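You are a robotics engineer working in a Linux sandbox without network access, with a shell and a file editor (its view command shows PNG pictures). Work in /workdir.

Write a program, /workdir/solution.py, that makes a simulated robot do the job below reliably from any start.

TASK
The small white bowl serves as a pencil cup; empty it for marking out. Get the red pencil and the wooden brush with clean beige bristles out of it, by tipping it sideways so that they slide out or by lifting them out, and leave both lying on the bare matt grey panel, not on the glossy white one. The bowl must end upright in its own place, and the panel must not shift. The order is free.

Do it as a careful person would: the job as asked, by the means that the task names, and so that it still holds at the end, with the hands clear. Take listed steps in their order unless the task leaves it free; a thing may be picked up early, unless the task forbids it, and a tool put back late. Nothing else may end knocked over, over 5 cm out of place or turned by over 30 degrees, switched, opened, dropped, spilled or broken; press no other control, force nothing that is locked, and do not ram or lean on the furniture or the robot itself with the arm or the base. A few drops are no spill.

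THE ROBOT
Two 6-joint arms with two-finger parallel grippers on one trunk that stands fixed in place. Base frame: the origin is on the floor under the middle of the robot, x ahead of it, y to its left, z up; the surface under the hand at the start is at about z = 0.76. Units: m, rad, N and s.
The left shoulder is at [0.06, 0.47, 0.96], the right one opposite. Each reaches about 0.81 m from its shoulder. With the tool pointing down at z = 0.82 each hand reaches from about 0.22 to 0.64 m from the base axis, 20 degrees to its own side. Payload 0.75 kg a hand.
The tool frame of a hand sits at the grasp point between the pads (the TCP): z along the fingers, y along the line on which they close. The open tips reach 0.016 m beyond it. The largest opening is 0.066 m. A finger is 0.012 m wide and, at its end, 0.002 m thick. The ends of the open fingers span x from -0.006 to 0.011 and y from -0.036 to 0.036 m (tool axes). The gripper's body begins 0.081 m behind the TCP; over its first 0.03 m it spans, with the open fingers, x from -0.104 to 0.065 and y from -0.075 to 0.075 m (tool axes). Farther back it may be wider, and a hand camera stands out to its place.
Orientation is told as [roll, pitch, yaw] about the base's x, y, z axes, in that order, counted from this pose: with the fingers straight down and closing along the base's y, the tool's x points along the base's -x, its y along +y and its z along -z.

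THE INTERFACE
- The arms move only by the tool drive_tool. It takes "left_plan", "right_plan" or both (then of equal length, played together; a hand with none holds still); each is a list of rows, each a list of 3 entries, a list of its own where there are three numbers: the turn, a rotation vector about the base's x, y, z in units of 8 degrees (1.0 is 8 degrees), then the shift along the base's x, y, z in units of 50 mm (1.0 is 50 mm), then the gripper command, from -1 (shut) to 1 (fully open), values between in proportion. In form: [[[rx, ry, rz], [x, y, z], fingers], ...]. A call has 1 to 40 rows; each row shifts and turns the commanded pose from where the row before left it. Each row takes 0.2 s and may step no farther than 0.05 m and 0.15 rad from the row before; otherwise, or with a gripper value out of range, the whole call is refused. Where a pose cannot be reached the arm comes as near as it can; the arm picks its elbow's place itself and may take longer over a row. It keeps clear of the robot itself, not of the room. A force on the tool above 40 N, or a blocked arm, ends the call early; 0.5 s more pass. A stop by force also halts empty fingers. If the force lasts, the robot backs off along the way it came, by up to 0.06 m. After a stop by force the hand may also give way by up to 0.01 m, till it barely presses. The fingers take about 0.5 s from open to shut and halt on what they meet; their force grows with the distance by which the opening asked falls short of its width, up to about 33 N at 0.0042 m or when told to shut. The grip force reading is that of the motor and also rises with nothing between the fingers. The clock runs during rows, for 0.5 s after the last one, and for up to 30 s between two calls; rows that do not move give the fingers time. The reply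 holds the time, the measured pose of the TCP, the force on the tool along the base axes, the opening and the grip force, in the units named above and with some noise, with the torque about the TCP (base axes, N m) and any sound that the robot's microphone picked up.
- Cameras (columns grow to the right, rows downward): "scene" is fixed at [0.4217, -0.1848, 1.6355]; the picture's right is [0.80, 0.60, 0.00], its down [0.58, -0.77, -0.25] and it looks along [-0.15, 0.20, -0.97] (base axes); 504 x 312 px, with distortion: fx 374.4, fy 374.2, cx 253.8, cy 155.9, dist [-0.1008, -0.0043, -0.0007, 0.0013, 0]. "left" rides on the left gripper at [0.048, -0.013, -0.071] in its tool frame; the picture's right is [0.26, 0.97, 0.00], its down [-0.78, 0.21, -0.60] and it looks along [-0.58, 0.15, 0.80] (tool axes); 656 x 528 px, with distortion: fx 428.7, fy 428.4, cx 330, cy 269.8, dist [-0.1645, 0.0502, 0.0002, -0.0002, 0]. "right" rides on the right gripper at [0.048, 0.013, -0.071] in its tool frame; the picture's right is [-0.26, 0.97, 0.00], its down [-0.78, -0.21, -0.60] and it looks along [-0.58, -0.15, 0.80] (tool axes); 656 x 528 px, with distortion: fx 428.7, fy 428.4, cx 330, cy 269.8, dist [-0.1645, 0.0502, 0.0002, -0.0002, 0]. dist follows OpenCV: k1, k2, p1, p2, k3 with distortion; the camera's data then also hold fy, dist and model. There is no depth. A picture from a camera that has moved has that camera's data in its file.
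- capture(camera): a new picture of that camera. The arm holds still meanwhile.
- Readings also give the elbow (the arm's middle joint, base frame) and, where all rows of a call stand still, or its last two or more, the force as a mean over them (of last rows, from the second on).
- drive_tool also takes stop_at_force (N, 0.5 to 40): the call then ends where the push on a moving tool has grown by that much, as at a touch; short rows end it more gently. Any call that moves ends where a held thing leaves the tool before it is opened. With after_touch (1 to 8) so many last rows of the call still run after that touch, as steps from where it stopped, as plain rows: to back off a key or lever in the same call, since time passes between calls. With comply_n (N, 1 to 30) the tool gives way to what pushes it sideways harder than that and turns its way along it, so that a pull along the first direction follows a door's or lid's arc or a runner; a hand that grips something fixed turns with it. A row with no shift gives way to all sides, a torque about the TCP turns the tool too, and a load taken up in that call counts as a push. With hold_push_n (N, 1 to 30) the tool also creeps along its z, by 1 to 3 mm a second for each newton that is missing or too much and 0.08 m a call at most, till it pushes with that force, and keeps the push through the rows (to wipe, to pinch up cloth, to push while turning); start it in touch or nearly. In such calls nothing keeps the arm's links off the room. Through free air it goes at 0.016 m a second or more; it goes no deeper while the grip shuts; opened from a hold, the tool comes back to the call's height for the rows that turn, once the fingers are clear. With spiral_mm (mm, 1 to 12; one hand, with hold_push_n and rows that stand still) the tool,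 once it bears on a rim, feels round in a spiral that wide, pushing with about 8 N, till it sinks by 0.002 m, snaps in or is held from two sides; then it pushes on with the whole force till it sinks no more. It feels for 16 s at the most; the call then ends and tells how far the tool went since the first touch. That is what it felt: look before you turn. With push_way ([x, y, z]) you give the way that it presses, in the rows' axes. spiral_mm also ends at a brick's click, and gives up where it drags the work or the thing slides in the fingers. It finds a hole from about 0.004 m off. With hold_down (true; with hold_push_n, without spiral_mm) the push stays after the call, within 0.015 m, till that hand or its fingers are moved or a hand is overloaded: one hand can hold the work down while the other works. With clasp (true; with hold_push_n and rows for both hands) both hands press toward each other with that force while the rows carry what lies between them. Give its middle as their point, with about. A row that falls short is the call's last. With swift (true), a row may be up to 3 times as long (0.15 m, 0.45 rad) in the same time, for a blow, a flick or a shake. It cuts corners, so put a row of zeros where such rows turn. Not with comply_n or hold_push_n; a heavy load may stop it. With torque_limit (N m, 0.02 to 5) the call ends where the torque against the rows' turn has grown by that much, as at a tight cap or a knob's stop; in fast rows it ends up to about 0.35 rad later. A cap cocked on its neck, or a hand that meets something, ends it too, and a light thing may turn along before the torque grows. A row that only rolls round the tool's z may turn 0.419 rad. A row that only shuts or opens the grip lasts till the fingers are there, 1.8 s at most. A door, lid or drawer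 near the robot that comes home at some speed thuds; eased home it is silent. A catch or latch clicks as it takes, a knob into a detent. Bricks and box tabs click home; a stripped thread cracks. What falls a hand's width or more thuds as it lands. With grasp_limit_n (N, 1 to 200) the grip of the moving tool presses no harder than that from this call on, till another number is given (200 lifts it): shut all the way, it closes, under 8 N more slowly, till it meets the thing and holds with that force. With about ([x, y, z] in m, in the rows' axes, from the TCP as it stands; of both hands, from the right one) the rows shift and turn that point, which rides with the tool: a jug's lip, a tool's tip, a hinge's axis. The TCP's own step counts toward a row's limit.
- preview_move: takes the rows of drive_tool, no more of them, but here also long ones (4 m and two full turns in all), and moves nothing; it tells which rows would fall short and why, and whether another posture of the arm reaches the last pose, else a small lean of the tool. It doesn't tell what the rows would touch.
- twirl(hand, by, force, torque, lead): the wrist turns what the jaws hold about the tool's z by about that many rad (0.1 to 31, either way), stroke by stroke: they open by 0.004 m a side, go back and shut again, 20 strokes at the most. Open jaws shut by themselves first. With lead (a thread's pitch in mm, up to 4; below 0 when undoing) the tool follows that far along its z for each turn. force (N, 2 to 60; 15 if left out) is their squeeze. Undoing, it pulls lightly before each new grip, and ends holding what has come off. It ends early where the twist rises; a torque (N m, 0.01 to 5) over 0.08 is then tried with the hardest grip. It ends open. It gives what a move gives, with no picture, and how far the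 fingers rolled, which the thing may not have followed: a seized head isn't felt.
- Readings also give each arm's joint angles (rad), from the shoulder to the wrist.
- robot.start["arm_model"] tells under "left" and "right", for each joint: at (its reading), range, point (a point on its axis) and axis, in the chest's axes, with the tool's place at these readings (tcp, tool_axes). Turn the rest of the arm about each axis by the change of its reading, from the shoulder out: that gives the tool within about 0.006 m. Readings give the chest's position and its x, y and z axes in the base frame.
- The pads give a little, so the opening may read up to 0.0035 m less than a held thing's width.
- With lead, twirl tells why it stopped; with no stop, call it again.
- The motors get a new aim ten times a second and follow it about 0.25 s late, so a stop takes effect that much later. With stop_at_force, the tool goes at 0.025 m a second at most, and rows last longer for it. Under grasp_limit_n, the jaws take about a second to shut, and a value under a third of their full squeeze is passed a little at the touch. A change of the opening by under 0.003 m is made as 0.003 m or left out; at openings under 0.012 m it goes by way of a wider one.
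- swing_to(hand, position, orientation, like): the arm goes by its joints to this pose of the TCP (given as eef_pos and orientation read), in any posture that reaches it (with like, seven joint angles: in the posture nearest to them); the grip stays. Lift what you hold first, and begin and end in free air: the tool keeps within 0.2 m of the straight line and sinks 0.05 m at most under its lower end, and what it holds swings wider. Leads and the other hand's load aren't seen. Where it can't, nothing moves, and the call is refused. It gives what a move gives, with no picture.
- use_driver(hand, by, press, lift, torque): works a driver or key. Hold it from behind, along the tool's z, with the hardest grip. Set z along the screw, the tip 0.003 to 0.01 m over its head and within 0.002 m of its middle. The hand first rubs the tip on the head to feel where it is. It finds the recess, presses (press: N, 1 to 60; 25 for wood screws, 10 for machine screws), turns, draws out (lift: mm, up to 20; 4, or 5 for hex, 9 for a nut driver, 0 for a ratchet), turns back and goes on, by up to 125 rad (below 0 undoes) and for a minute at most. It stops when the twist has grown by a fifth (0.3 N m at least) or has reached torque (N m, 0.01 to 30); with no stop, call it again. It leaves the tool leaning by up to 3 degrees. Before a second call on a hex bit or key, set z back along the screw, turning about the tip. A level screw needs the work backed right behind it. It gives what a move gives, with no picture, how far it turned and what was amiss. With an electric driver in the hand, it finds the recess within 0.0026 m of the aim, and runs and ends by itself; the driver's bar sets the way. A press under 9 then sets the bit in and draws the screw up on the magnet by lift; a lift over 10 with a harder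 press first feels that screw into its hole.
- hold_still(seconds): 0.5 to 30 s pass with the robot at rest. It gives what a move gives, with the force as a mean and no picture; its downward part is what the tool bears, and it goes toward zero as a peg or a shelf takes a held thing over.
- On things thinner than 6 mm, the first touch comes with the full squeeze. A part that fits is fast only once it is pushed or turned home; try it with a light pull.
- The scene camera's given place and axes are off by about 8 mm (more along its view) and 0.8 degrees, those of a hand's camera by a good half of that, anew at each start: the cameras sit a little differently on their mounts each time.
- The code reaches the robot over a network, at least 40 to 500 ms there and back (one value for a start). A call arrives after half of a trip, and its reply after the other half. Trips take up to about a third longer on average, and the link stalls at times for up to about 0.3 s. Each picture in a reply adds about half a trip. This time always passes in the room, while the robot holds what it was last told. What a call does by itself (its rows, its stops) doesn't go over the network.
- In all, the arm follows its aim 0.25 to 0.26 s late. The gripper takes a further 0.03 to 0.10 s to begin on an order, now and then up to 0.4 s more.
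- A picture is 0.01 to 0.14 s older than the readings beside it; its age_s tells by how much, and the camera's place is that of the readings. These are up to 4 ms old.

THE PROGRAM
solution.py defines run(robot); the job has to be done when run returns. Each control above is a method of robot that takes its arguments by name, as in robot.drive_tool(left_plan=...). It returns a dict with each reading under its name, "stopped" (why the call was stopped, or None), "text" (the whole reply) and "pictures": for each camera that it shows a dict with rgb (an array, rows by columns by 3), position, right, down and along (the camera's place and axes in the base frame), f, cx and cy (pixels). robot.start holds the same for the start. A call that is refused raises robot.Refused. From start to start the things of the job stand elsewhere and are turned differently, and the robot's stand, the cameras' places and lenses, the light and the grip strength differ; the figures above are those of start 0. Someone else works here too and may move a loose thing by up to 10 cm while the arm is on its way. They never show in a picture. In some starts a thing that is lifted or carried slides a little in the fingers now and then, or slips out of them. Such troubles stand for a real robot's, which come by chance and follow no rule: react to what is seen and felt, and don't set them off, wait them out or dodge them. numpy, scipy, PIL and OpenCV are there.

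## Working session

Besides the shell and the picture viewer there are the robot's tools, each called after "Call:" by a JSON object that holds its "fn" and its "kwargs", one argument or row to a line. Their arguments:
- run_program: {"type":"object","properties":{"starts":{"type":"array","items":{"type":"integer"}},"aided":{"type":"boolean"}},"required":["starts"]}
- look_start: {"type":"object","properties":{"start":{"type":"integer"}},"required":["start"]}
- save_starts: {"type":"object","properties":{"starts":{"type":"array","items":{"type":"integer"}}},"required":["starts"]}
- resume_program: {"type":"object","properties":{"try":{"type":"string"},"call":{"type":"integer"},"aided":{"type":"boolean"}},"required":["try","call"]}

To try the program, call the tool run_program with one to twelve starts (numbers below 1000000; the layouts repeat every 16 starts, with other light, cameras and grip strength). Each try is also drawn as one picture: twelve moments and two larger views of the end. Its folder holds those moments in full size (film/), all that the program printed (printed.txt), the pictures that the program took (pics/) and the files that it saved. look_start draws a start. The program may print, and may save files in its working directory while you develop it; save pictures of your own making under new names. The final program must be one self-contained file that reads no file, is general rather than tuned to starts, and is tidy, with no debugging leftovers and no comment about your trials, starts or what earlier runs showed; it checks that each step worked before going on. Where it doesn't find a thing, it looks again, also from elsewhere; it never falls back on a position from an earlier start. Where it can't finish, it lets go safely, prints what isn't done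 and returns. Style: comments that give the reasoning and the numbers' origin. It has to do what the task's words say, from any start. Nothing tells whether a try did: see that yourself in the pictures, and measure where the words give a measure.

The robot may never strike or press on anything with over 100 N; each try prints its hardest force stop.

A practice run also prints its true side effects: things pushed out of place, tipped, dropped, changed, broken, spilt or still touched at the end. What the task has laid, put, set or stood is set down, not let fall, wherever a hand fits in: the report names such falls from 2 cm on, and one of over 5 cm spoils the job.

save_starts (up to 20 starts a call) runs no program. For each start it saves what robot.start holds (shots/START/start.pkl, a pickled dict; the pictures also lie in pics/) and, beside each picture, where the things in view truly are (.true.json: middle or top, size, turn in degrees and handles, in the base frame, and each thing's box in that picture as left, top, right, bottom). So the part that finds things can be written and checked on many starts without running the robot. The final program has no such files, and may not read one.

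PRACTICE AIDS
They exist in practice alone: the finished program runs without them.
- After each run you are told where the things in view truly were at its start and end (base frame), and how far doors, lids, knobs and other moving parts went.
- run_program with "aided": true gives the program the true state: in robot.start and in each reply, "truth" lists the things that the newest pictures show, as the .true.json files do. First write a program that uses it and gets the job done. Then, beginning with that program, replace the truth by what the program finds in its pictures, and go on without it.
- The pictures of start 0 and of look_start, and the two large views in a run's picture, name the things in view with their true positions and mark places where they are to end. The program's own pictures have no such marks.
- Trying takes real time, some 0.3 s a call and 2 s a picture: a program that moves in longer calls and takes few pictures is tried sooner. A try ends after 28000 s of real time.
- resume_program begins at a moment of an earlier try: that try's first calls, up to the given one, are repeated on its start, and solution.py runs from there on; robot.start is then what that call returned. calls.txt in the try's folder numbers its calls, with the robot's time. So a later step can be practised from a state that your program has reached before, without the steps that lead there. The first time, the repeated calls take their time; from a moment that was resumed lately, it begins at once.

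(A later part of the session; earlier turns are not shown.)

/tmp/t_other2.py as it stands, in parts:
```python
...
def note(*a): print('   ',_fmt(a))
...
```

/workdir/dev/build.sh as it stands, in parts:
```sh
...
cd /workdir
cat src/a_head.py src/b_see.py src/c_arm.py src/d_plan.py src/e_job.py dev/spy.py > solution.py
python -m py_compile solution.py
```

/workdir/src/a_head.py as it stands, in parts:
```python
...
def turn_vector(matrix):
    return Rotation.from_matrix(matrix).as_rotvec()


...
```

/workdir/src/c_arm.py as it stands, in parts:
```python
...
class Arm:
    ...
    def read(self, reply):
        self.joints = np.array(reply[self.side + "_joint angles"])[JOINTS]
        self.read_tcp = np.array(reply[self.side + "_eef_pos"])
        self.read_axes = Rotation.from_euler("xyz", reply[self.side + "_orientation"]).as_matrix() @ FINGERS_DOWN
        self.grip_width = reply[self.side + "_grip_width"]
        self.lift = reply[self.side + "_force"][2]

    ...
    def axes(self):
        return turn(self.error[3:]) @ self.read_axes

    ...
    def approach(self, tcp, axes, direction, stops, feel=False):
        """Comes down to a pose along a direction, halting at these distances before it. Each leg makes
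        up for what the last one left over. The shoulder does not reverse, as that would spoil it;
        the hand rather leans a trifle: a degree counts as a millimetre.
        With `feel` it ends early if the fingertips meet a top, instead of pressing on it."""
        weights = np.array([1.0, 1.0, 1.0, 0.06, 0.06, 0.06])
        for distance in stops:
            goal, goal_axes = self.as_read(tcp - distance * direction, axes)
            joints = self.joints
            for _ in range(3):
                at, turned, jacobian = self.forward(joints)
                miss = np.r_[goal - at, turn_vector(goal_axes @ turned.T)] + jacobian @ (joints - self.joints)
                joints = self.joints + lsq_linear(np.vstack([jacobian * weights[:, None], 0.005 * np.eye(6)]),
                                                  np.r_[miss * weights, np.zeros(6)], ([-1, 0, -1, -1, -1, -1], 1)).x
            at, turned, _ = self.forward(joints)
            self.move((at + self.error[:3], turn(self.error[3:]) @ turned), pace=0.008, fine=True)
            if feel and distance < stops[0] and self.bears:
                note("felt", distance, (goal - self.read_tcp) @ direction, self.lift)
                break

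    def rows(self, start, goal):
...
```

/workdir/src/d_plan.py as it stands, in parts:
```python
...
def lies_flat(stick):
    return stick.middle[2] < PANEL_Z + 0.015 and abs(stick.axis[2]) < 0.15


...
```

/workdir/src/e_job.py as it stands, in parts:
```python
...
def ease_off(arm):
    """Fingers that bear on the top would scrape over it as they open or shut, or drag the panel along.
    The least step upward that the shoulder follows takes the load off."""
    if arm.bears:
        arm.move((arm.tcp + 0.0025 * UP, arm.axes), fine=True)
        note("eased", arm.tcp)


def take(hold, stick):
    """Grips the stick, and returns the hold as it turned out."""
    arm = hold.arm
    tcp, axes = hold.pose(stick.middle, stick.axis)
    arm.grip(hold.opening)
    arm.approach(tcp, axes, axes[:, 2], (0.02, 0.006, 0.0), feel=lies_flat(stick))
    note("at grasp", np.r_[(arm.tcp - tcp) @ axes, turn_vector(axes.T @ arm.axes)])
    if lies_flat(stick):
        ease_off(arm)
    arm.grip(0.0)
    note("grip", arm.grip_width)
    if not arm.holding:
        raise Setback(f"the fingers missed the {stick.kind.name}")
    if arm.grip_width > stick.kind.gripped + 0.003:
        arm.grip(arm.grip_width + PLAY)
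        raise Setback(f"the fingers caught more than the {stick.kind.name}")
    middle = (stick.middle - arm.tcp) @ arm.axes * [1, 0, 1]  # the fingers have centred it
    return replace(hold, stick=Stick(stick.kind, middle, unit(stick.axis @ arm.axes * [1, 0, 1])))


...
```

```bash
cd /workdir && grep -H -E "felt|STOPPED" runs/0{26,27,28,29,33,34,35,38,40,41,42,43,44,51}_*/notes.txt | cut -c6-150 | head -70; grep -h -B3 "at grasp" runs/0{33,34,35,38,40,41,42,43,44,51}_*/notes.txt | grep -c "76[0-9]\.[0-9]\] yaw"; cat dev/t_ease.py | head -40
```

```text
026_start56/notes.txt: 74 STOPPED stopped in row 5 (right hand): the held thing left the tool; the commanded pose is now the measured one time: 1
026_start999999/notes.txt: 65 STOPPED stopped in row 1 (left hand): the force on the tool passed its limit at 40 N (the readings are from after t
027_start4/notes.txt:108 STOPPED stopped in row 25 (right hand): the held thing left the tool; the commanded pose is now the measured one time: 1
027_start56/notes.txt: 26 STOPPED stopped in row 7 (left hand): the held thing left the tool; the commanded pose is now the measured one time: 35
028_start7/notes.txt: 25 STOPPED stopped in row 7 (left hand): the held thing left the tool; the commanded pose is now the measured one time: 42.
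029_start7/notes.txt: 26 STOPPED stopped in row 6 (left hand): the held thing left the tool; the commanded pose is now the measured one time: 43.
029_start7/notes.txt: 82 STOPPED stopped in row 7 (right hand): the held thing left the tool; the commanded pose is now the measured one time: 13
033_start117/notes.txt: 97 STOPPED stopped in row 4 (right hand): the force on the tool passed its limit at 40 N (the readings are from after the
034_start117/notes.txt: 81 felt 0.0000 0.0050 6.5
034_start117/notes.txt: 82 STOPPED stopped in row 1 (right hand): the force on the tool passed its limit at 40 N (the readings are from after the
034_start132/notes.txt:125 felt 0.0000 0.0023 5.7
034_start69/notes.txt: 83 felt 0.0000 0.0029 5.5
034_start999999/notes.txt:110 felt 0.0000 0.0030 5.1
035_start100/notes.txt: 28 STOPPED stopped in row 7 (left hand): the held thing left the tool; the commanded pose is now the measured one time: 4
035_start100/notes.txt:103 felt 0.0000 0.0035 10.7
035_start100/notes.txt:135 felt 0.0000 0.0022 12.4
035_start100/notes.txt:170 STOPPED stopped in row 8 (left hand): the held thing left the tool; the commanded pose is now the measured one time: 3
035_start100/notes.txt:193 felt 0.0000 0.0001 7.6
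035_start117/notes.txt: 91 felt 0.0000 0.0051 13.9
035_start16/notes.txt: 90 felt 0.0000 0.0025 11.5
041_start149/notes.txt:139 STOPPED stopped in row 7 (right hand): the held thing left the tool; the commanded pose is now the measured one time: 
041_start149/notes.txt:248 felt 0.0060 0.0002 7.8
041_start159/notes.txt:218 felt 0.0000 0.0012 13.7
041_start159/notes.txt:265 felt 0.0000 0.0053 13.3
041_start159/notes.txt:354 felt 0.0000 0.0057 14.3
041_start159/notes.txt:581 felt 0.0000 0.0055 14.3
041_start159/notes.txt:632 felt 0.0000 0.0016 10.4
041_start159/notes.txt:721 felt 0.0000 0.0038 13.0
042_start132/notes.txt: 87 felt 0.0000 0.0021 8.0
042_start132/notes.txt:156 felt 0.0000 0.0017 7.7
042_start159/notes.txt:179 felt 0.0000 0.0032 9.0
043_start132/notes.txt:100 felt 0.0000 -0.0001 7.8
043_start132/notes.txt:185 felt 0.0000 0.0004 7.4
043_start149/notes.txt:142 felt 0.0000 0.0037 10.3
043_start159/notes.txt: 60 STOPPED stopped in row 5 (left hand): the held thing left the tool; the commanded pose is now the measured one time: 1
043_start159/notes.txt:140 felt 0.0000 0.0069 14.4
044_start148/notes.txt: 28 STOPPED stopped in row 7 (left hand): the held thing left the tool; the commanded pose is now the measured one time: 4
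044_start148/notes.txt: 84 felt 0.0000 0.0020 12.4
051_start197/notes.txt: 81 felt 0.0000 0.0045 11.4
107
import sys, pickle, numpy as np, os
out=[]
for run in sys.argv[1:]:
    if not os.path.exists(run + '/notes.txt') or not os.path.exists(run + '/log.pkl'): continue
    notes = open(run + '/notes.txt').read().split('\n')
    if not any('eased' in l for l in notes): continue
    start, log = pickle.load(open(run + '/log.pkl', 'rb'))
    for i,l in enumerate(notes):
        if 'eased' in l:
            n=int(l.split()[0]); s=list(log[n-1][1])[0].split('_')[0]
            if log[n-2][0]!='drive_tool': continue
            a,b=log[n-2][2],log[n-1][2]
            out.append((b[s+'_joint angles'][3],run[5:],n,'lay' if 'release' in notes[i-1] else 'take',a[s+'_force'],b[s+'_force'],round(np.linalg.norm(a[s+'_force'])),round(np.linalg.norm(b[s+'_force'])), round((b[s+'_eef_pos'][2]-a[s+'_eef_pos'][2])*1e3,1)))
for o in sorted(out): print(*o)
```

```bash
cd /workdir && python - <<'E'
def sub(path, old, new):
    s=open(path).read(); assert s.count(old)==1,(path,old); open(path,'w').write(s.replace(old,new))
sub('src/c_arm.py','''        With `feel` it ends early if the fingertips meet a top, instead of pressing on it."""
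''','''        With `feel` it ends early where the fingertips bear on a top and so stay a millimetre short."""
''')
sub('src/c_arm.py','''            if feel and distance < stops[0] and self.bears:
                note("felt", distance, (goal - self.read_tcp) @ direction, self.lift)
                break
''','''            note("leg", feel, distance, (goal - self.read_tcp) @ direction, self.lift)
            if feel and distance < stops[0] and self.bears and (goal - self.read_tcp) @ direction > 0.001:
                note("felt", distance)
                break
''')
sub('src/e_job.py','''    arm.approach(tcp, axes, axes[:, 2], (0.02, 0.006, 0.0), feel=lies_flat(stick))
    note("at grasp", np.r_[(arm.tcp - tcp) @ axes, turn_vector(axes.T @ arm.axes)])
    if lies_flat(stick):
        ease_off(arm)
''','''    if lies_flat(stick):
        # The top may come 5 mm sooner than measured; short last steps keep the tips from pressing hard on it.
        arm.approach(tcp, axes, axes[:, 2], (0.02, 0.006, 0.003, 0.0), feel=True)
        ease_off(arm)
    else:
        arm.approach(tcp, axes, axes[:, 2], (0.02, 0.006, 0.0))
    note("at grasp", np.r_[(arm.tcp - tcp) @ axes, turn_vector(axes.T @ arm.axes)])
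''')
E
dev/build.sh; for d in runs/046_* runs/047_*; do echo -n "$(( ${d##*start} % 16 )):$(wc -l < $d/calls.txt) "; done
```

```text
14:63 15:122 0:137 1:63 2:63 3:63 4:138 5:109 6:63 7:65 8:63 9:63 10:63 11:63 12:65 13:63 14:63 15:122 0:109 1:73 2:63 3:74 4:166 5:162 
```

Call:
{"fn": "run_program", "kwargs": {
  "starts": [213,229,245,261,208,224,212,228,207,223,117,152],
  "aided": false
}}

```text
start 213: the program ran to its end; ended at 219 s after 116 calls; force stops 0; side effects: none; picture: runs/052_start213/film.png
truly, at the start (base frame, m): pencil middle [0.485, 0.199, 0.81], turned -90.0 degrees; bare panel top [0.419, -0.128, 0.768], turned -111.0 degrees; paint brush middle [0.51, 0.199, 0.809], turned -93.0 degrees; small bowl middle [0.5, 0.16, 0.786], turned -90.0 degrees; bare panel middle [0.419, -0.128, 0.764], turned -109.0 degrees; unpainted slat middle [0.63, 0.4, 0.764], turned -89.0 degrees; unpainted slat middle [0.636, 0.448, 0.764], turned -90.0 degrees; unpainted slat middle [0.63, 0.496, 0.764], turned -87.0 degrees; unpainted slat middle [0.636, 0.544, 0.764], turned -90.0 degrees; red-blotched slat middle [0.732, 0.041, 0.772], turned -88.0 degrees; lid middle [0.83, 0.3, 0.806], turned -90.0 degrees; lid middle [0.83, 0.21, 0.806], turned -90.0 degrees; unpainted slat middle [0.63, 0.592, 0.764], turned -91.0 degrees; pink-and-green slat middle [0.732, 0.012, 0.772], turned -90.0 degrees; painted board middle [0.705, -0.014, 0.764], turned -91.0 degrees; black paint pot middle [0.83, 0.3, 0.784], turned -90.0 degrees
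truly, at the end (base frame, m): pencil middle [0.411, -0.158, 0.772], turned -42.0 degrees; bare panel top [0.419, -0.128, 0.768], turned -111.0 degrees; paint brush middle [0.435, -0.102, 0.772], turned -38.0 degrees; round pebble middle [0.55, -0.506, 0.769], turned -29.0 degrees; small long pebble middle [0.55, -0.478, 0.766], turned -166.0 degrees; speckled round pebble middle [0.55, -0.523, 0.767], turned -142.0 degrees; chipped pebble middle [0.556, -0.49, 0.768], turned 111.0 degrees; small veined round pebble middle [0.549, -0.537, 0.767], turned -80.0 degrees; speckled round pebble middle [0.55, -0.555, 0.767], turned 147.0 degrees; small veined angular pebble middle [0.565, -0.48, 0.767], turned 22.0 degrees; round pebble middle [0.545, -0.574, 0.77], turned 125.0 degrees; speckled long pebble middle [0.562, -0.529, 0.766], turned 34.0 degrees; veined angular pebble middle [0.569, -0.514, 0.767], turned 40.0 degrees; speckled round pebble middle [0.565, -0.544, 0.77], turned -163.0 degrees; large angular pebble middle [0.579, -0.491, 0.771], turned -136.0 degrees; speckled round pebble middle [0.547, -0.596, 0.768], turned -159.0 degrees
Setback: the fingers missed the pencil
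The pencil lies on the grey panel.
The brush lies on the grey panel.

start 229: the program ran to its end; ended at 152 s after 94 calls; force stops 0; side effects: none; picture: runs/052_start229/film.png
truly, at the start (base frame, m): pencil middle [0.485, 0.199, 0.81], turned -90.0 degrees; bare panel top [0.419, -0.128, 0.768], turned -112.0 degrees; paint brush middle [0.51, 0.199, 0.809], turned -93.0 degrees; bare panel middle [0.419, -0.128, 0.764], turned -110.0 degrees; small bowl middle [0.5, 0.16, 0.786], turned -90.0 degrees; unpainted slat middle [0.63, 0.4, 0.764], turned -89.0 degrees; unpainted slat middle [0.636, 0.448, 0.764], turned -90.0 degrees; unpainted slat middle [0.63, 0.496, 0.764], turned -87.0 degrees; glue brush middle [0.59, -0.363, 0.764], turned 38.0 degrees; paper sheet middle [0.7, -0.2, 0.76], its own corners [[0.551, -0.095, 0.76], [0.551, -0.305, 0.761], [0.848, -0.305, 0.761], [0.848, -0.095, 0.76]], 100% lying open; glued panel middle [0.707, -0.193, 0.764], turned -88.0 degrees; painted board middle [0.705, -0.014, 0.764], turned -91.0 degrees; red-tipped slat middle [0.727, -0.082, 0.772], turned -92.0 degrees; blue-dabbed slat middle [0.731, -0.055, 0.772], turned -91.0 degrees; red-streaked slat middle [0.732, -0.022, 0.772], turned -92.0 degrees; unpainted slat middle [0.636, 0.544, 0.764], turned -90.0 degrees
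truly, at the end (base frame, m): pencil middle [0.407, -0.156, 0.772], turned 139.0 degrees; bare panel top [0.419, -0.128, 0.768], turned -112.0 degrees; paint brush middle [0.435, -0.092, 0.772], turned -31.0 degrees; round pebble middle [0.55, -0.506, 0.769], turned -29.0 degrees; small long pebble middle [0.55, -0.478, 0.766], turned -166.0 degrees; speckled round pebble middle [0.549, -0.523, 0.767], turned -142.0 degrees; chipped pebble middle [0.556, -0.49, 0.768], turned 111.0 degrees; small veined round pebble middle [0.549, -0.537, 0.767], turned -80.0 degrees; speckled round pebble middle [0.55, -0.555, 0.767], turned 147.0 degrees; small veined angular pebble middle [0.565, -0.48, 0.767], turned 22.0 degrees; round pebble middle [0.545, -0.574, 0.77], turned 125.0 degrees; speckled long pebble middle [0.562, -0.53, 0.766], turned 34.0 degrees; veined angular pebble middle [0.568, -0.514, 0.767], turned 40.0 degrees; speckled round pebble middle [0.565, -0.544, 0.77], turned -163.0 degrees; large angular pebble middle [0.579, -0.491, 0.771], turned -136.0 degrees; speckled round pebble middle [0.547, -0.596, 0.768], turned -159.0 degrees
The pencil lies on the grey panel.
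The brush lies on the grey panel.

start 245: the program ran to its end; ended at 223 s after 132 calls; force stops 0; side effects: none; picture: runs/052_start245/film.png
truly, at the start (base frame, m): pencil middle [0.485, 0.199, 0.81], turned -90.0 degrees; bare panel top [0.419, -0.128, 0.768], turned -111.0 degrees; paint brush middle [0.51, 0.199, 0.809], turned -93.0 degrees; small bowl middle [0.5, 0.16, 0.786], turned -90.0 degrees; unpainted slat middle [0.63, 0.4, 0.764], turned -89.0 degrees; bare panel middle [0.419, -0.128, 0.764], turned -109.0 degrees; unpainted slat middle [0.636, 0.448, 0.764], turned -90.0 degrees; unpainted slat middle [0.63, 0.496, 0.764], turned -87.0 degrees; unpainted slat middle [0.636, 0.544, 0.764], turned -90.0 degrees; unpainted slat middle [0.63, 0.592, 0.764], turned -91.0 degrees; lid middle [0.83, 0.3, 0.806], turned -90.0 degrees
truly, at the end (base frame, m): pencil middle [0.432, -0.106, 0.772], turned -39.0 degrees; bare panel top [0.419, -0.128, 0.768], turned -112.0 degrees; paint brush middle [0.408, -0.159, 0.772], turned 139.0 degrees; veined round pebble middle [0.541, -0.49, 0.767], turned 66.0 degrees; round pebble middle [0.55, -0.506, 0.769], turned -29.0 degrees; small long pebble middle [0.55, -0.478, 0.766], turned -166.0 degrees; speckled round pebble middle [0.55, -0.523, 0.767], turned -142.0 degrees; chipped pebble middle [0.556, -0.49, 0.768], turned 111.0 degrees; small veined round pebble middle [0.549, -0.537, 0.767], turned -80.0 degrees; speckled round pebble middle [0.55, -0.555, 0.767], turned 147.0 degrees; small veined angular pebble middle [0.565, -0.48, 0.767], turned 22.0 degrees; round pebble middle [0.545, -0.574, 0.77], turned 125.0 degrees; speckled long pebble middle [0.562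, -0.529, 0.766], turned 34.0 degrees; veined angular pebble middle [0.569, -0.514, 0.767], turned 40.0 degrees; speckled round pebble middle [0.565, -0.544, 0.77], turned -163.0 degrees; large angular pebble middle [0.579, -0.491, 0.771], turned -136.0 degrees
Setback: the left arm stopped: stopped in row 8 (left hand): the held thing left the tool; the commanded pose is now the measured one
Setback: the brush has moved
The pencil lies on the grey panel.
The brush lies on the grey panel.

start 261: the program ran to its end; ended at 185 s after 94 calls; force stops 0; side effects: none; picture: runs/052_start261/film.png
truly, at the start (base frame, m): pencil middle [0.485, 0.199, 0.81], turned -90.0 degrees; bare panel top [0.419, -0.128, 0.768], turned -112.0 degrees; paint brush middle [0.51, 0.199, 0.809], turned -93.0 degrees; bare panel middle [0.419, -0.128, 0.764], turned -110.0 degrees; small bowl middle [0.5, 0.16, 0.786], turned -90.0 degrees; unpainted slat middle [0.63, 0.4, 0.764], turned -89.0 degrees; unpainted slat middle [0.636, 0.448, 0.764], turned -90.0 degrees; glue brush middle [0.59, -0.363, 0.764], turned 38.0 degrees; unpainted slat middle [0.63, 0.496, 0.764], turned -87.0 degrees; paper sheet middle [0.7, -0.2, 0.76], its own corners [[0.551, -0.095, 0.76], [0.551, -0.305, 0.761], [0.848, -0.305, 0.761], [0.848, -0.095, 0.76]], 100% lying open; painted board middle [0.705, -0.014, 0.764], turned -91.0 degrees; glued panel middle [0.707, -0.193, 0.764], turned -88.0 degrees; red-tipped slat middle [0.727, -0.082, 0.772], turned -92.0 degrees; blue-dabbed slat middle [0.731, -0.055, 0.772], turned -91.0 degrees; red-streaked slat middle [0.732, -0.022, 0.772], turned -92.0 degrees; pink-and-green slat middle [0.732, 0.011, 0.772], turned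 -90.0 degrees
truly, at the end (base frame, m): pencil middle [0.405, -0.155, 0.772], turned 138.0 degrees; bare panel top [0.419, -0.128, 0.768], turned -112.0 degrees; paint brush middle [0.44, -0.093, 0.772], turned -32.0 degrees; veined round pebble middle [0.541, -0.49, 0.767], turned 66.0 degrees; round pebble middle [0.55, -0.506, 0.769], turned -29.0 degrees; small long pebble middle [0.55, -0.478, 0.766], turned -166.0 degrees; speckled round pebble middle [0.549, -0.523, 0.767], turned -142.0 degrees; chipped pebble middle [0.556, -0.49, 0.768], turned 111.0 degrees; small veined round pebble middle [0.549, -0.537, 0.767], turned -80.0 degrees; speckled round pebble middle [0.55, -0.555, 0.767], turned 147.0 degrees; small veined angular pebble middle [0.565, -0.48, 0.767], turned 22.0 degrees; round pebble middle [0.545, -0.574, 0.77], turned 125.0 degrees; speckled long pebble middle [0.562, -0.53, 0.766], turned 34.0 degrees; veined angular pebble middle [0.568, -0.514, 0.767], turned 40.0 degrees; speckled round pebble middle [0.565, -0.544, 0.77], turned -163.0 degrees; large angular pebble middle [0.579, -0.491, 0.771], turned -136.0 degrees
The pencil lies on the grey panel.
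The brush lies on the grey panel.

start 208: the program ran to its end; ended at 239 s after 138 calls; force stops 0; side effects: none; picture: runs/052_start208/film.png
truly, at the start (base frame, m): pencil middle [0.435, 0.149, 0.81], turned -90.0 degrees; bare panel top [0.348, -0.121, 0.768], turned -72.0 degrees; paint brush middle [0.46, 0.149, 0.809], turned -93.0 degrees; bare panel middle [0.348, -0.121, 0.764], turned -70.0 degrees; small bowl middle [0.45, 0.11, 0.786], turned -90.0 degrees; unpainted slat middle [0.58, 0.35, 0.764], turned -89.0 degrees; unpainted slat middle [0.586, 0.398, 0.764], turned -90.0 degrees; unpainted slat middle [0.58, 0.446, 0.764], turned -87.0 degrees; painted board middle [0.655, -0.064, 0.764], turned -91.0 degrees; red-tipped slat middle [0.677, -0.132, 0.772], turned -92.0 degrees; blue-dabbed slat middle [0.681, -0.105, 0.772], turned -91.0 degrees; paper sheet middle [0.65, -0.25, 0.76], its own corners [[0.501, -0.145, 0.76], [0.501, -0.355, 0.761], [0.798, -0.355, 0.761], [0.798, -0.145, 0.76]], 100% lying open; glued panel middle [0.657, -0.243, 0.764], turned -88.0 degrees; red-streaked slat middle [0.682, -0.072, 0.772], turned -92.0 degrees; unpainted slat middle [0.586, 0.494, 0.764], turned -90.0 degrees; pink-and-green slat middle [0.682, -0.039, 0.772], turned -90.0 degrees
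truly, at the end (base frame, m): pencil middle [0.353, -0.136, 0.772], turned 170.0 degrees; bare panel top [0.348, -0.121, 0.768], turned -72.0 degrees; paint brush middle [0.342, -0.092, 0.772], turned -10.0 degrees; veined round pebble middle [0.491, -0.54, 0.767], turned 66.0 degrees; small long pebble middle [0.5, -0.528, 0.766], turned -166.0 degrees; round pebble middle [0.5, -0.556, 0.769], turned -29.0 degrees; chipped pebble middle [0.506, -0.54, 0.768], turned 111.0 degrees; small veined angular pebble middle [0.515, -0.53, 0.767], turned 22.0 degrees; speckled round pebble middle [0.499, -0.573, 0.767], turned -142.0 degrees; small veined round pebble middle [0.499, -0.587, 0.767], turned -80.0 degrees; large angular pebble middle [0.529, -0.541, 0.771], turned -136.0 degrees; veined angular pebble middle [0.518, -0.564, 0.767], turned 40.0 degrees; speckled long pebble middle [0.512, -0.579, 0.766], turned 34.0 degrees; speckled round pebble middle [0.5, -0.605, 0.767], turned 147.0 degrees; speckled round pebble middle [0.515, -0.594, 0.77], turned -163.0 degrees; round pebble middle [0.495, -0.624, 0.77], turned 125.0 degrees
Setback: the pencil is no longer under the hand
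The pencil lies on the grey panel.
The brush lies on the grey panel.

start 224: the program ran to its end; ended at 177 s after 110 calls; force stops 0; side effects: none; picture: runs/052_start224/film.png
truly, at the start (base frame, m): pencil middle [0.435, 0.149, 0.81], turned -90.0 degrees; bare panel top [0.348, -0.121, 0.768], turned -72.0 degrees; paint brush middle [0.46, 0.149, 0.809], turned -93.0 degrees; bare panel middle [0.348, -0.121, 0.764], turned -70.0 degrees; small bowl middle [0.45, 0.11, 0.786], turned -90.0 degrees; unpainted slat middle [0.58, 0.35, 0.764], turned -89.0 degrees; unpainted slat middle [0.586, 0.398, 0.764], turned -90.0 degrees; unpainted slat middle [0.58, 0.446, 0.764], turned -87.0 degrees; unpainted slat middle [0.586, 0.494, 0.764], turned -90.0 degrees; painted board middle [0.655, -0.064, 0.764], turned -91.0 degrees; unpainted slat middle [0.58, 0.542, 0.764], turned -91.0 degrees; red-tipped slat middle [0.677, -0.132, 0.772], turned -92.0 degrees; blue-dabbed slat middle [0.681, -0.105, 0.772], turned -91.0 degrees; red-streaked slat middle [0.682, -0.072, 0.772], turned -92.0 degrees; pink-and-green slat middle [0.682, -0.038, 0.772], turned -90.0 degrees; red-blotched slat middle [0.682, -0.009, 0.772], turned -88.0 degrees
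truly, at the end (base frame, m): pencil middle [0.352, -0.137, 0.772], turned 170.0 degrees; bare panel top [0.348, -0.121, 0.768], turned -72.0 degrees; paint brush middle [0.345, -0.09, 0.772], turned -11.0 degrees; veined round pebble middle [0.491, -0.54, 0.767], turned 66.0 degrees; small long pebble middle [0.5, -0.528, 0.766], turned -166.0 degrees; round pebble middle [0.5, -0.556, 0.769], turned -29.0 degrees; chipped pebble middle [0.506, -0.54, 0.768], turned 111.0 degrees; small veined angular pebble middle [0.515, -0.53, 0.767], turned 22.0 degrees; speckled round pebble middle [0.5, -0.573, 0.767], turned -142.0 degrees; small veined round pebble middle [0.499, -0.587, 0.767], turned -80.0 degrees; large angular pebble middle [0.529, -0.541, 0.771], turned -136.0 degrees; veined angular pebble middle [0.519, -0.564, 0.767], turned 40.0 degrees; speckled long pebble middle [0.512, -0.579, 0.766], turned 34.0 degrees; speckled round pebble middle [0.5, -0.605, 0.767], turned 147.0 degrees; speckled round pebble middle [0.515, -0.594, 0.77], turned -163.0 degrees; round pebble middle [0.495, -0.624, 0.77], turned 125.0 degrees
Setback: the pencil has moved
The pencil lies on the grey panel.
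The brush lies on the grey panel.

start 212: the program ran to its end; ended at 311 s after 187 calls; force stops 0; side effects: none; picture: runs/052_start212/film.png
truly, at the start (base frame, m): pencil middle [0.485, 0.199, 0.81], turned -90.0 degrees; bare panel top [0.437, -0.152, 0.768], turned -147.0 degrees; paint brush middle [0.51, 0.199, 0.809], turned -93.0 degrees; small bowl middle [0.5, 0.16, 0.786], turned -90.0 degrees; bare panel middle [0.437, -0.152, 0.764], turned -145.0 degrees; unpainted slat middle [0.63, 0.4, 0.764], turned -89.0 degrees; unpainted slat middle [0.636, 0.448, 0.764], turned -90.0 degrees; glue brush middle [0.59, -0.363, 0.764], turned 38.0 degrees; painted board middle [0.705, -0.014, 0.764], turned -91.0 degrees; paper sheet middle [0.7, -0.2, 0.76], its own corners [[0.552, -0.095, 0.76], [0.552, -0.305, 0.761], [0.849, -0.305, 0.761], [0.849, -0.095, 0.76]], 100% lying open; glued panel middle [0.707, -0.193, 0.764], turned -88.0 degrees; red-tipped slat middle [0.727, -0.082, 0.772], turned -92.0 degrees
truly, at the end (base frame, m): pencil middle [0.416, -0.169, 0.772], turned -74.0 degrees; bare panel top [0.437, -0.153, 0.768], turned -147.0 degrees; paint brush middle [0.458, -0.139, 0.772], turned -74.0 degrees; veined round pebble middle [0.541, -0.49, 0.767], turned 66.0 degrees; round pebble middle [0.55, -0.506, 0.769], turned -29.0 degrees; small long pebble middle [0.55, -0.478, 0.766], turned -166.0 degrees; speckled round pebble middle [0.55, -0.523, 0.767], turned -142.0 degrees; chipped pebble middle [0.556, -0.49, 0.768], turned 111.0 degrees; small veined round pebble middle [0.549, -0.537, 0.767], turned -80.0 degrees; speckled round pebble middle [0.55, -0.555, 0.767], turned 147.0 degrees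; round pebble middle [0.545, -0.574, 0.77], turned 125.0 degrees; small veined angular pebble middle [0.565, -0.48, 0.767], turned 22.0 degrees; speckled long pebble middle [0.562, -0.529, 0.766], turned 34.0 degrees; veined angular pebble middle [0.569, -0.514, 0.767], turned 40.0 degrees; speckled round pebble middle [0.565, -0.544, 0.77], turned -163.0 degrees; large angular pebble middle [0.579, -0.491, 0.771], turned -136.0 degrees
Setback: the left arm stopped: stopped in row 6 (left hand): the held thing left the tool; the commanded pose is now the measured one
Setback: the brush is no longer under the hand
Setback: the right arm stopped: stopped in row 33 (right hand): the held thing left the tool; the commanded pose is now the measured one
The pencil lies on the grey panel.
The brush lies on the grey panel.

start 228: the program ran to its end; ended at 294 s after 168 calls; force stops 0; side effects: none; picture: runs/052_start228/film.png
truly, at the start (base frame, m): pencil middle [0.485, 0.199, 0.81], turned -90.0 degrees; bare panel top [0.437, -0.152, 0.768], turned -147.0 degrees; paint brush middle [0.51, 0.199, 0.809], turned -93.0 degrees; small bowl middle [0.5, 0.16, 0.786], turned -90.0 degrees; bare panel middle [0.437, -0.152, 0.764], turned -145.0 degrees; unpainted slat middle [0.63, 0.4, 0.764], turned -89.0 degrees; unpainted slat middle [0.636, 0.448, 0.764], turned -90.0 degrees; unpainted slat middle [0.63, 0.496, 0.764], turned -87.0 degrees
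truly, at the end (base frame, m): pencil middle [0.414, -0.166, 0.772], turned -74.0 degrees; bare panel top [0.437, -0.152, 0.768], turned -147.0 degrees; paint brush middle [0.454, -0.133, 0.772], turned -74.0 degrees; round pebble middle [0.55, -0.506, 0.769], turned -29.0 degrees; small long pebble middle [0.55, -0.478, 0.766], turned -166.0 degrees; speckled round pebble middle [0.55, -0.523, 0.767], turned -142.0 degrees; chipped pebble middle [0.556, -0.49, 0.768], turned 111.0 degrees; small veined round pebble middle [0.549, -0.537, 0.767], turned -80.0 degrees; speckled round pebble middle [0.55, -0.555, 0.767], turned 147.0 degrees; round pebble middle [0.545, -0.574, 0.77], turned 125.0 degrees; small veined angular pebble middle [0.565, -0.48, 0.767], turned 22.0 degrees; speckled long pebble middle [0.562, -0.529, 0.766], turned 34.0 degrees; veined angular pebble middle [0.569, -0.514, 0.767], turned 40.0 degrees; speckled round pebble middle [0.565, -0.544, 0.77], turned -163.0 degrees; speckled round pebble middle [0.547, -0.596, 0.768], turned -159.0 degrees; large angular pebble middle [0.579, -0.491, 0.771], turned -136.0 degrees
Setback: the pencil is no longer under the hand
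The pencil lies on the grey panel.
The brush lies on the grey panel.

start 207: the program ran to its end; ended at 195 s after 123 calls; force stops 0; side effects: none; picture: runs/052_start207/film.png
truly, at the start (base frame, m): pencil middle [0.435, 0.149, 0.81], turned -90.0 degrees; bare panel top [0.415, -0.138, 0.768], turned 33.0 degrees; paint brush middle [0.46, 0.149, 0.809], turned -93.0 degrees; bare panel middle [0.415, -0.138, 0.764], turned 35.0 degrees; small bowl middle [0.45, 0.11, 0.786], turned -90.0 degrees; unpainted slat middle [0.58, 0.35, 0.764], turned -89.0 degrees; painted board middle [0.655, -0.064, 0.764], turned -91.0 degrees; unpainted slat middle [0.586, 0.398, 0.764], turned -90.0 degrees; red-tipped slat middle [0.677, -0.132, 0.772], turned -92.0 degrees; blue-dabbed slat middle [0.681, -0.105, 0.772], turned -91.0 degrees; red-streaked slat middle [0.682, -0.072, 0.772], turned -92.0 degrees; pink-and-green slat middle [0.682, -0.039, 0.772], turned -90.0 degrees; paper sheet middle [0.65, -0.25, 0.76], its own corners [[0.501, -0.145, 0.76], [0.501, -0.355, 0.761], [0.798, -0.355, 0.761], [0.798, -0.145, 0.76]], 100% lying open; glued panel middle [0.657, -0.243, 0.764], turned -88.0 degrees; red-blotched slat middle [0.682, -0.009, 0.772], turned -88.0 degrees; glue brush middle [0.54, -0.413, 0.764], turned 38.0 degrees
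truly, at the end (base frame, m): pencil middle [0.392, -0.161, 0.772], turned -76.0 degrees; bare panel top [0.415, -0.138, 0.768], turned 33.0 degrees; paint brush middle [0.434, -0.127, 0.772], turned -76.0 degrees; veined round pebble middle [0.491, -0.54, 0.767], turned 66.0 degrees; small long pebble middle [0.5, -0.528, 0.766], turned -166.0 degrees; round pebble middle [0.5, -0.556, 0.769], turned -29.0 degrees; chipped pebble middle [0.506, -0.54, 0.768], turned 111.0 degrees; small veined angular pebble middle [0.515, -0.53, 0.767], turned 22.0 degrees; speckled round pebble middle [0.499, -0.573, 0.767], turned -142.0 degrees; small veined round pebble middle [0.499, -0.587, 0.767], turned -80.0 degrees; large angular pebble middle [0.529, -0.541, 0.771], turned -136.0 degrees; veined angular pebble middle [0.518, -0.564, 0.767], turned 40.0 degrees; speckled long pebble middle [0.512, -0.579, 0.766], turned 34.0 degrees; speckled round pebble middle [0.5, -0.605, 0.767], turned 147.0 degrees; speckled round pebble middle [0.515, -0.594, 0.77], turned -163.0 degrees; round pebble middle [0.495, -0.624, 0.77], turned 125.0 degrees
The pencil lies on the grey panel.
The brush lies on the grey panel.

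start 223: the program ran to its end; ended at 268 s after 165 calls; force stops 0; side effects: none; picture: runs/052_start223/film.png
truly, at the start (base frame, m): pencil middle [0.435, 0.149, 0.81], turned -90.0 degrees; bare panel top [0.415, -0.138, 0.768], turned 33.0 degrees; paint brush middle [0.46, 0.149, 0.809], turned -93.0 degrees; small bowl middle [0.45, 0.11, 0.786], turned -90.0 degrees; bare panel middle [0.415, -0.138, 0.764], turned 35.0 degrees; unpainted slat middle [0.58, 0.35, 0.764], turned -89.0 degrees; unpainted slat middle [0.586, 0.398, 0.764], turned -90.0 degrees; unpainted slat middle [0.58, 0.446, 0.764], turned -87.0 degrees; painted board middle [0.655, -0.064, 0.764], turned -91.0 degrees; red-tipped slat middle [0.677, -0.132, 0.772], turned -92.0 degrees; blue-dabbed slat middle [0.681, -0.105, 0.772], turned -91.0 degrees; red-streaked slat middle [0.682, -0.072, 0.772], turned -92.0 degrees; pink-and-green slat middle [0.682, -0.038, 0.772], turned -90.0 degrees; paper sheet middle [0.65, -0.25, 0.76], its own corners [[0.502, -0.145, 0.76], [0.502, -0.355, 0.761], [0.798, -0.355, 0.761], [0.798, -0.145, 0.76]], 100% lying open; glued panel middle [0.657, -0.243, 0.764], turned -88.0 degrees; unpainted slat middle [0.586, 0.494, 0.764], turned -90.0 degrees
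truly, at the end (base frame, m): pencil middle [0.401, -0.158, 0.772], turned -77.0 degrees; bare panel top [0.415, -0.138, 0.768], turned 33.0 degrees; paint brush middle [0.436, -0.126, 0.772], turned -75.0 degrees; veined round pebble middle [0.491, -0.54, 0.767], turned 66.0 degrees; small long pebble middle [0.5, -0.528, 0.766], turned -166.0 degrees; round pebble middle [0.5, -0.556, 0.769], turned -29.0 degrees; chipped pebble middle [0.506, -0.54, 0.768], turned 111.0 degrees; small veined angular pebble middle [0.515, -0.53, 0.767], turned 22.0 degrees; speckled round pebble middle [0.5, -0.573, 0.767], turned -142.0 degrees; small veined round pebble middle [0.499, -0.587, 0.767], turned -80.0 degrees; large angular pebble middle [0.529, -0.541, 0.771], turned -136.0 degrees; veined angular pebble middle [0.519, -0.564, 0.767], turned 40.0 degrees; speckled long pebble middle [0.512, -0.579, 0.766], turned 34.0 degrees; speckled round pebble middle [0.5, -0.605, 0.767], turned 147.0 degrees; speckled round pebble middle [0.515, -0.594, 0.77], turned -163.0 degrees; round pebble middle [0.495, -0.624, 0.77], turned 125.0 degrees
Setback: the pencil is no longer under the hand
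Setback: the left arm stopped: stopped in row 8 (left hand): the held thing left the tool; the commanded pose is now the measured one
The pencil lies on the grey panel.
The brush lies on the grey panel.

start 117: the program ran to its end; ended at 152 s after 94 calls; force stops 0; side effects: none; picture: runs/052_start117/film.png
truly, at the start (base frame, m): pencil middle [0.485, 0.199, 0.81], turned -90.0 degrees; bare panel top [0.419, -0.128, 0.768], turned -112.0 degrees; paint brush middle [0.51, 0.199, 0.809], turned -93.0 degrees; bare panel middle [0.419, -0.128, 0.764], turned -110.0 degrees; small bowl middle [0.5, 0.16, 0.786], turned -90.0 degrees; unpainted slat middle [0.63, 0.4, 0.764], turned -89.0 degrees; unpainted slat middle [0.636, 0.448, 0.764], turned -90.0 degrees; unpainted slat middle [0.63, 0.496, 0.764], turned -87.0 degrees; glue brush middle [0.59, -0.363, 0.764], turned 38.0 degrees; paper sheet middle [0.7, -0.2, 0.76], its own corners [[0.551, -0.095, 0.76], [0.551, -0.305, 0.761], [0.848, -0.305, 0.761], [0.848, -0.095, 0.76]], 100% lying open; glued panel middle [0.707, -0.193, 0.764], turned -88.0 degrees; painted board middle [0.705, -0.014, 0.764], turned -91.0 degrees; red-tipped slat middle [0.727, -0.082, 0.772], turned -92.0 degrees
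truly, at the end (base frame, m): pencil middle [0.406, -0.154, 0.772], turned 139.0 degrees; bare panel top [0.419, -0.128, 0.768], turned -112.0 degrees; paint brush middle [0.433, -0.101, 0.772], turned -39.0 degrees; veined round pebble middle [0.541, -0.49, 0.767], turned 66.0 degrees; small long pebble middle [0.55, -0.478, 0.766], turned -166.0 degrees; round pebble middle [0.55, -0.506, 0.769], turned -29.0 degrees; speckled round pebble middle [0.549, -0.523, 0.767], turned -142.0 degrees; chipped pebble middle [0.556, -0.49, 0.768], turned 111.0 degrees; small veined round pebble middle [0.549, -0.537, 0.767], turned -80.0 degrees; small veined angular pebble middle [0.565, -0.48, 0.767], turned 22.0 degrees; speckled round pebble middle [0.55, -0.555, 0.767], turned 147.0 degrees; round pebble middle [0.545, -0.574, 0.77], turned 125.0 degrees; speckled long pebble middle [0.562, -0.53, 0.766], turned 34.0 degrees; veined angular pebble middle [0.568, -0.514, 0.767], turned 40.0 degrees; speckled round pebble middle [0.565, -0.544, 0.77], turned -163.0 degrees; large angular pebble middle [0.579, -0.491, 0.771], turned -136.0 degrees
The pencil lies on the grey panel.
The brush lies on the grey panel.

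start 152: the program ran to its end; ended at 115 s after 63 calls; force stops 0; side effects: none; picture: runs/052_start152/film.png
truly, at the start (base frame, m): pencil middle [0.435, 0.149, 0.81], turned -90.0 degrees; bare panel top [0.352, -0.099, 0.768], turned 150.0 degrees; paint brush middle [0.46, 0.149, 0.809], turned -93.0 degrees; bare panel middle [0.352, -0.099, 0.764], turned 152.0 degrees; unpainted slat middle [0.58, 0.35, 0.764], turned -89.0 degrees; small bowl middle [0.45, 0.11, 0.786], turned -90.0 degrees; unpainted slat middle [0.586, 0.398, 0.764], turned -90.0 degrees; unpainted slat middle [0.58, 0.446, 0.764], turned -87.0 degrees; unpainted slat middle [0.586, 0.494, 0.764], turned -90.0 degrees; unpainted slat middle [0.58, 0.542, 0.764], turned -91.0 degrees; lid middle [0.78, 0.25, 0.806], turned -90.0 degrees; black paint pot middle [0.78, 0.25, 0.784], turned -90.0 degrees; lid middle [0.78, 0.16, 0.806], turned -90.0 degrees; red paint pot middle [0.78, 0.16, 0.784], turned -90.0 degrees; painted board middle [0.655, -0.064, 0.764], turned -91.0 degrees; pink-and-green slat middle [0.682, -0.039, 0.772], turned -90.0 degrees
truly, at the end (base frame, m): pencil middle [0.369, -0.111, 0.772], turned -92.0 degrees; bare panel top [0.352, -0.099, 0.768], turned 150.0 degrees; paint brush middle [0.319, -0.082, 0.772], turned -103.0 degrees; veined round pebble middle [0.491, -0.54, 0.767], turned 66.0 degrees; small long pebble middle [0.5, -0.528, 0.766], turned -166.0 degrees; round pebble middle [0.5, -0.556, 0.769], turned -29.0 degrees; chipped pebble middle [0.506, -0.54, 0.768], turned 111.0 degrees; small veined angular pebble middle [0.515, -0.53, 0.767], turned 22.0 degrees; speckled round pebble middle [0.499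, -0.573, 0.767], turned -142.0 degrees; small veined round pebble middle [0.499, -0.587, 0.767], turned -80.0 degrees; large angular pebble middle [0.529, -0.541, 0.771], turned -136.0 degrees; veined angular pebble middle [0.518, -0.564, 0.767], turned 40.0 degrees; speckled long pebble middle [0.512, -0.579, 0.766], turned 34.0 degrees; speckled round pebble middle [0.5, -0.605, 0.767], turned 147.0 degrees; speckled round pebble middle [0.515, -0.594, 0.77], turned -163.0 degrees; round pebble middle [0.495, -0.624, 0.77], turned 125.0 degrees
The pencil lies on the grey panel.
The brush lies on the grey panel.
```

```bash
cd /workdir && python - <<'E'
import glob,re
for d in sorted(glob.glob('runs/052_*')):
    L=open(d+'/notes.txt').read().split('\n'); cur=[]
    for l in L:
        w=l.split()
        if len(w)>2 and w[1]=='leg' and w[2]=='True': cur.append(f"{float(w[3])*1e3:.0f}:{float(w[4])*1e3:+.1f}/{w[5]}")
        elif cur and len(w)>1 and w[1] in('felt','eased'): cur.append(w[1])
        elif cur and len(w)>1 and w[1]=='at': cur.append(l[l.index('['):l.index(']')+1])
        elif cur and len(w)>1 and w[1]=='grip': print(d[9:],w[0],*cur,'grip',w[2]); cur=[]
E
echo; grep -h sighted runs/052_*/notes.txt | awk '{for(i=1;i<=NF;i++) if($i ~ /^</ || $i=="None"){print $(i-1); break}}' | sort -n | tail -8 | tr '\n' ' '; echo; sed -n '/^ 6[0-9] survey/,/SETBACK/p' runs/052_start213/notes.txt | cut -c1-200
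```

```text
start117 83 20:+0.0/5.8 6:-0.4/7.1 3:+2.9/14.0 felt eased [-1.8 -3.  -6.4] grip 0.0057
start207 55 20:+0.8/5.6 6:-0.9/5.0 3:+0.5/3.9 0:+0.8/3.6 [-0.7  0.9 -0.8] grip 0.0129
start207 112 20:+0.2/4.4 6:-0.5/5.9 3:+0.4/4.6 0:+2.6/5.9 [-1.3 -2.  -2.6] grip 0.0056
start208 98 20:+0.5/5.0 6:-0.2/5.5 3:+1.9/15.3 felt eased [-0.6  1.3 -8.1] grip 0.0053
start208 127 20:-0.3/5.6 6:-0.1/4.9 3:-0.8/5.0 0:+0.2/6.8 [ 0.8  0.9 -0.2] grip 0.0053
start212 93 20:-0.4/3.2 6:+2.6/3.6 3:-2.1/2.7 0:+3.0/3.0 [ 0.   2.5 -3. ] grip 0.0129
start212 118 20:-0.1/5.0 6:-3.0/4.1 3:+1.7/1.7 0:+1.6/8.4 felt eased [ 1.  -0.9 -4.3] grip 0.0140
start212 176 20:-2.8/3.7 6:-0.0/5.1 3:-0.4/6.0 0:+2.6/12.1 felt eased [ 0.6 -1.1 -2.9] grip 0.0062
start213 105 20:-2.2/5.6 6:+1.3/5.7 3:-0.3/8.4 0:+2.6/9.0 felt eased [ 0.8 -2.1 -2.6] grip 0.0059
start223 55 20:+0.2/5.7 6:-0.1/4.5 3:-2.1/4.2 0:+0.5/5.8 [ 0.8 -0.6 -0.5] grip 0.0127
start223 126 20:-0.4/3.0 6:+1.3/10.7 felt eased [ 1.1 -0.1 -9.3] grip 0.0061
start223 154 20:+0.3/5.7 6:-0.0/5.4 3:+0.9/5.6 0:+3.4/6.9 [-2.5  1.5 -3.4] grip 0.0053
start224 99 20:-0.3/3.8 6:+0.1/4.9 3:+0.6/3.7 0:+3.1/9.0 felt eased [-2.1 -1.5 -4. ] grip 0.0060
start228 55 20:-1.7/5.0 6:+0.2/5.0 3:-1.1/4.0 0:+2.1/3.9 [-0.9 -1.5 -2.1] grip 0.0127
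start228 127 20:-1.6/3.8 6:+0.1/8.1 3:+3.0/11.6 felt eased [-0.8 -0.6 -7.1] grip 0.0053
start228 157 20:-1.2/5.5 6:-1.9/4.7 3:+1.4/3.9 0:+2.8/8.6 felt eased [ 0.8 -0.2 -3.1] grip 0.0053
start229 83 20:+1.4/4.1 6:-1.2/5.6 3:+2.0/7.4 felt eased [ 0.4 -2.9 -4.9] grip 0.0062
start245 121 20:+0.0/3.8 6:-1.4/4.7 3:+0.4/3.7 0:+3.5/10.5 felt eased [ 1.5  1.5 -4.1] grip 0.0151
start261 83 20:+1.2/6.9 6:-3.8/5.0 3:+0.5/4.1 0:+1.4/6.5 [-0.9 -0.7 -1.4] grip 0.0055

2.1 2.1 2.4 2.4 2.6 2.6 2.7 2.8 
```

```bash
cd /workdir && grep -v -E "sighted|bowls" runs/052_start213/notes.txt | sed -n 18,48p | cut -c1-210; echo; grep -v -E "bowls" runs/052_start223/notes.txt | awk '$1>=95 && $1<=160' | cut -c1-230
```

```text
 37 panel [panel [ 418.8 -131.9] yaw 70.1] [0.  0.  2.4] [-2.04  3.   -0.01]
 43 plan [left c=4.6 final=False s=-9 way=1 lean=-10 -> [pen [300.   30.  763.8] yaw 90.0 rise 0.0]]
 45 close fit [pen [487.4 195.5 811.1] yaw 89.6 rise 20.2] 2.2 <129 w6.4 10> [  0. -25. -75.]
 47 close fit [pen [487.2 195.8 811.5] yaw 89.4 rise 20.0] 2.4 <121 w6.0 10> [  0.   0. -35.]
 49 leg False 0.0200 0.0002 5.4
 50 leg False 0.0060 0.0009 5.4
 51 leg False 0.0000 -0.0003 4.5
 51 at grasp [0.8 0.8 0.3] [ 0.01 -0.12 -0.29]
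 52 grip 0.0024
 52 SETBACK Setback('the fingers missed the pencil')
 54 SOUND heard: thud
 55 survey [panel [ 420. -132.] yaw 72.0] [500. 156. 811.] [pen [492.6 193.2 811. ] yaw 95.7 rise 22.1] [bru [ 437.  -107.2  768. ] yaw 142.6 rise 0.0]
 55 plan [left c=5.3 final=False s=-4 way=-1 lean=-10 -> [pen [300.   30.  763.8] yaw -90.0 rise 0.0]]
 57 panel [panel [ 418.9 -131.7] yaw 70.2] [0.  0.  2.5] [-2.01  2.97 -0.01]
 63 plan [left c=5.3 final=False s=-4 way=-1 lean=-10 -> [pen [300.   30.  763.8] yaw -90.0 rise 0.0]]
 65 close fit [pen [494.1 199.7 810.8] yaw 94.3 rise 20.0] 1.6 <126 w6.8 01> [  0. -25. -75.]
 67 close fit [pen [494.9 199.1 810.7] yaw 94.0 rise 20.5] 2.1 <120 w5.6 01> [  0.   0. -35.]
 69 leg False 0.0200 -0.0003 4.9
 70 leg False 0.0060 -0.0001 6.0
 71 leg False 0.0000 0.0006 4.8
 71 at grasp [-1.3 -1.2 -0.6] [-0.04 -0.03  0.19]
 72 grip 0.0053
 77 leg False 0.0150 -0.0053 4.4
 78 leg False 0.0050 -0.0007 4.8
 79 leg False 0.0000 -0.0013 5.4
 79 at release [ 0.4  2.2 -1.3] [pen [300.4  32.3 773.2] yaw -89.8 rise -0.7]
 84 survey [panel [ 418. -132.] yaw 72.0] [500. 156. 811.] [pen [295.6  33.3 768. ] yaw -87.9 rise 0.0] [bru [ 436.1 -106.7  768. ] yaw 142.5 rise 0.0]
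 84 plan [right c=0.2 final=True s=-0 way=1 lean=-0 -> [pen [ 411.8 -151.   771.8] yaw 137.0 rise 0.0]]
 88 panel [panel [ 419.6 -125.2] yaw 69.5] [0.  0.  0.5] [ 0.86  3.43 -0.  ]
 94 plan [right c=0.4 final=True s=-0 way=1 lean=-0 -> [pen [ 409.8 -151.5  771.8] yaw 139.5 rise 0.0]]
 96 close fit [pen [293.2  47.4 762.1] yaw -88.7 rise -0.1] 1.8 <123 w6.4 10> [  0.  25. -75.]

 96 panel [panel [ 417.1 -136.7] yaw 35.6] [0.  0.  1.5] [ 3.36  2.82 -0.01]
 98 sighted pencil [pen [306.4  46.1 768.8] yaw 70.7 rise -1.2] 0.4 <137 w6.0 11>
100 sighted pencil [pen [307.3  48.1 761.5] yaw 71.2 rise 2.1] 0.9 <137 w5.9 11>
102 sighted pencil [pen [307.4  47.8 760.6] yaw 71.2 rise 2.3] 1.6 <138 w6.2 11>
102 plan [right c=0.4 final=True s=-0 way=-1 lean=0 -> [pen [ 394.3 -152.9  771.8] yaw 105.6 rise 0.0]]
104 close fit [pen [306.8  47.4 759.7] yaw 71.1 rise 2.4] 1.7 <125 w6.3 01> [  0.  25. -75.]
106 SETBACK Setback('the pencil is no longer under the hand')
109 survey [panel [ 416. -136.] yaw 36.0] [454. 106. 811.] [pen [365.8 105.9 768. ] yaw 71.8 rise 0.0] [bru [ 439.3 -128.   768. ] yaw 105.0 rise 0.0]
109 plan [left c=5.6 final=False s=-26 way=1 lean=5 -> [pen [270.   30.  763.8] yaw 90.0 rise 0.0]]
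111 panel [panel [ 418.2 -141.1] yaw 36.7] [ 0.   0.  -1.4] [ 2.47 -1.98  0.  ]
113 sighted pencil [pen [363.1 106.  764.9] yaw 74.9 rise 3.4] 0.4 <132 w5.5 11>
115 sighted pencil [pen [362.7 102.5 758.4] yaw 74.7 rise 0.7] 0.9 <139 w5.5 11>
117 sighted pencil [pen [363.1 103.8 756.7] yaw 74.7 rise -0.1] 1.1 <139 w5.9 11>
117 plan [left c=6.7 final=False s=-31 way=1 lean=5 -> [pen [285.   30.  763.8] yaw 90.0 rise 0.0]]
119 close fit [pen [357.  105.1 756.2] yaw 74.6 rise -0.2] 1.4 <97 w6.2 10> [  0. -25. -75.]
121 close fit [pen [356.7 104.2 756.5] yaw 74.7 rise -0.1] 1.5 <96 w6.1 10> [  0.   0. -35.]
123 leg True 0.0200 -0.0004 3.0
124 leg True 0.0060 0.0013 10.7
124 felt 0.0060
125 eased [348.6  74.7 776.6]
125 at grasp [ 1.1 -0.1 -9.3] [-0.3   0.01  0.34]
126 grip 0.0061
127 STOPPED stopped in row 8 (left hand): the held thing left the tool; the commanded pose is now the measured one time: 197.8 | left_eef_pos: [0.3493, 0.0746, 0.8488] | left_orientation: [-0.019, 0.032, -1.843] | left_force: [4.2
127 SETBACK Setback('the left arm stopped: stopped in row 8 (left hand): the held thing left the tool; the commanded pose is now the measured one')
133 seek pencil [285.   30.  763.8] None
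135 seek pencil [454. 102. 811.] [pen [378.5  97.9 768. ] yaw 72.6 rise 0.0]
136 survey [panel [ 420. -142.] yaw 36.0] [454. 102. 811.] [pen [378.5  97.9 768. ] yaw 72.6 rise 0.0] [bru [ 441.3 -133.1  768. ] yaw 105.1 rise 0.0]
136 plan [right c=7.7 final=True s=-42 way=-1 lean=10 -> [pen [ 400.6 -156.1  771.8] yaw 106.0 rise 0.0]]
138 panel [panel [ 416.6 -136.8] yaw 35.5] [0.  0.  1.4] [ 3.28  2.79 -0.01]
140 sighted pencil [pen [376.6 115.1 769.6] yaw 69.6 rise -2.0] 0.5 <137 w5.9 11>
142 sighted pencil [pen [377.6 118.8 762.6] yaw 70.2 rise 1.1] 1.4 <142 w6.0 11>
144 sighted pencil [pen [377.1 118.2 762.4] yaw 70.3 rise 1.2] 1.6 <139 w6.0 11>
144 plan [right c=9.5 final=True s=-43 way=-1 lean=15 -> [pen [ 397.1 -150.8  771.8] yaw 105.5 rise 0.0]]
146 close fit [pen [375.  118.6 761.7] yaw 70.7 rise 1.1] 2.3 <141 w6.3 11> [  0.  25. -75.]
148 close fit [pen [374.5 117.7 761.2] yaw 70.9 rise 1.2] 2.7 <143 w6.3 11> [  0.   0. -35.]
150 leg True 0.0200 0.0003 5.7
151 leg True 0.0060 -0.0000 5.4
152 leg True 0.0030 0.0009 5.6
153 leg True 0.0000 0.0034 6.9
153 at grasp [-2.5  1.5 -3.4] [ 0.05 -0.34 -0.07]
154 grip 0.0053
158 leg False 0.0150 -0.0005 6.7
159 leg False 0.0050 0.0016 7.1
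160 leg False 0.0000 -0.0012 6.4
160 at release [-1.  -0.6 -1.2] [pen [ 396.3 -151.4  774.6] yaw 105.1 rise -0.3]
```

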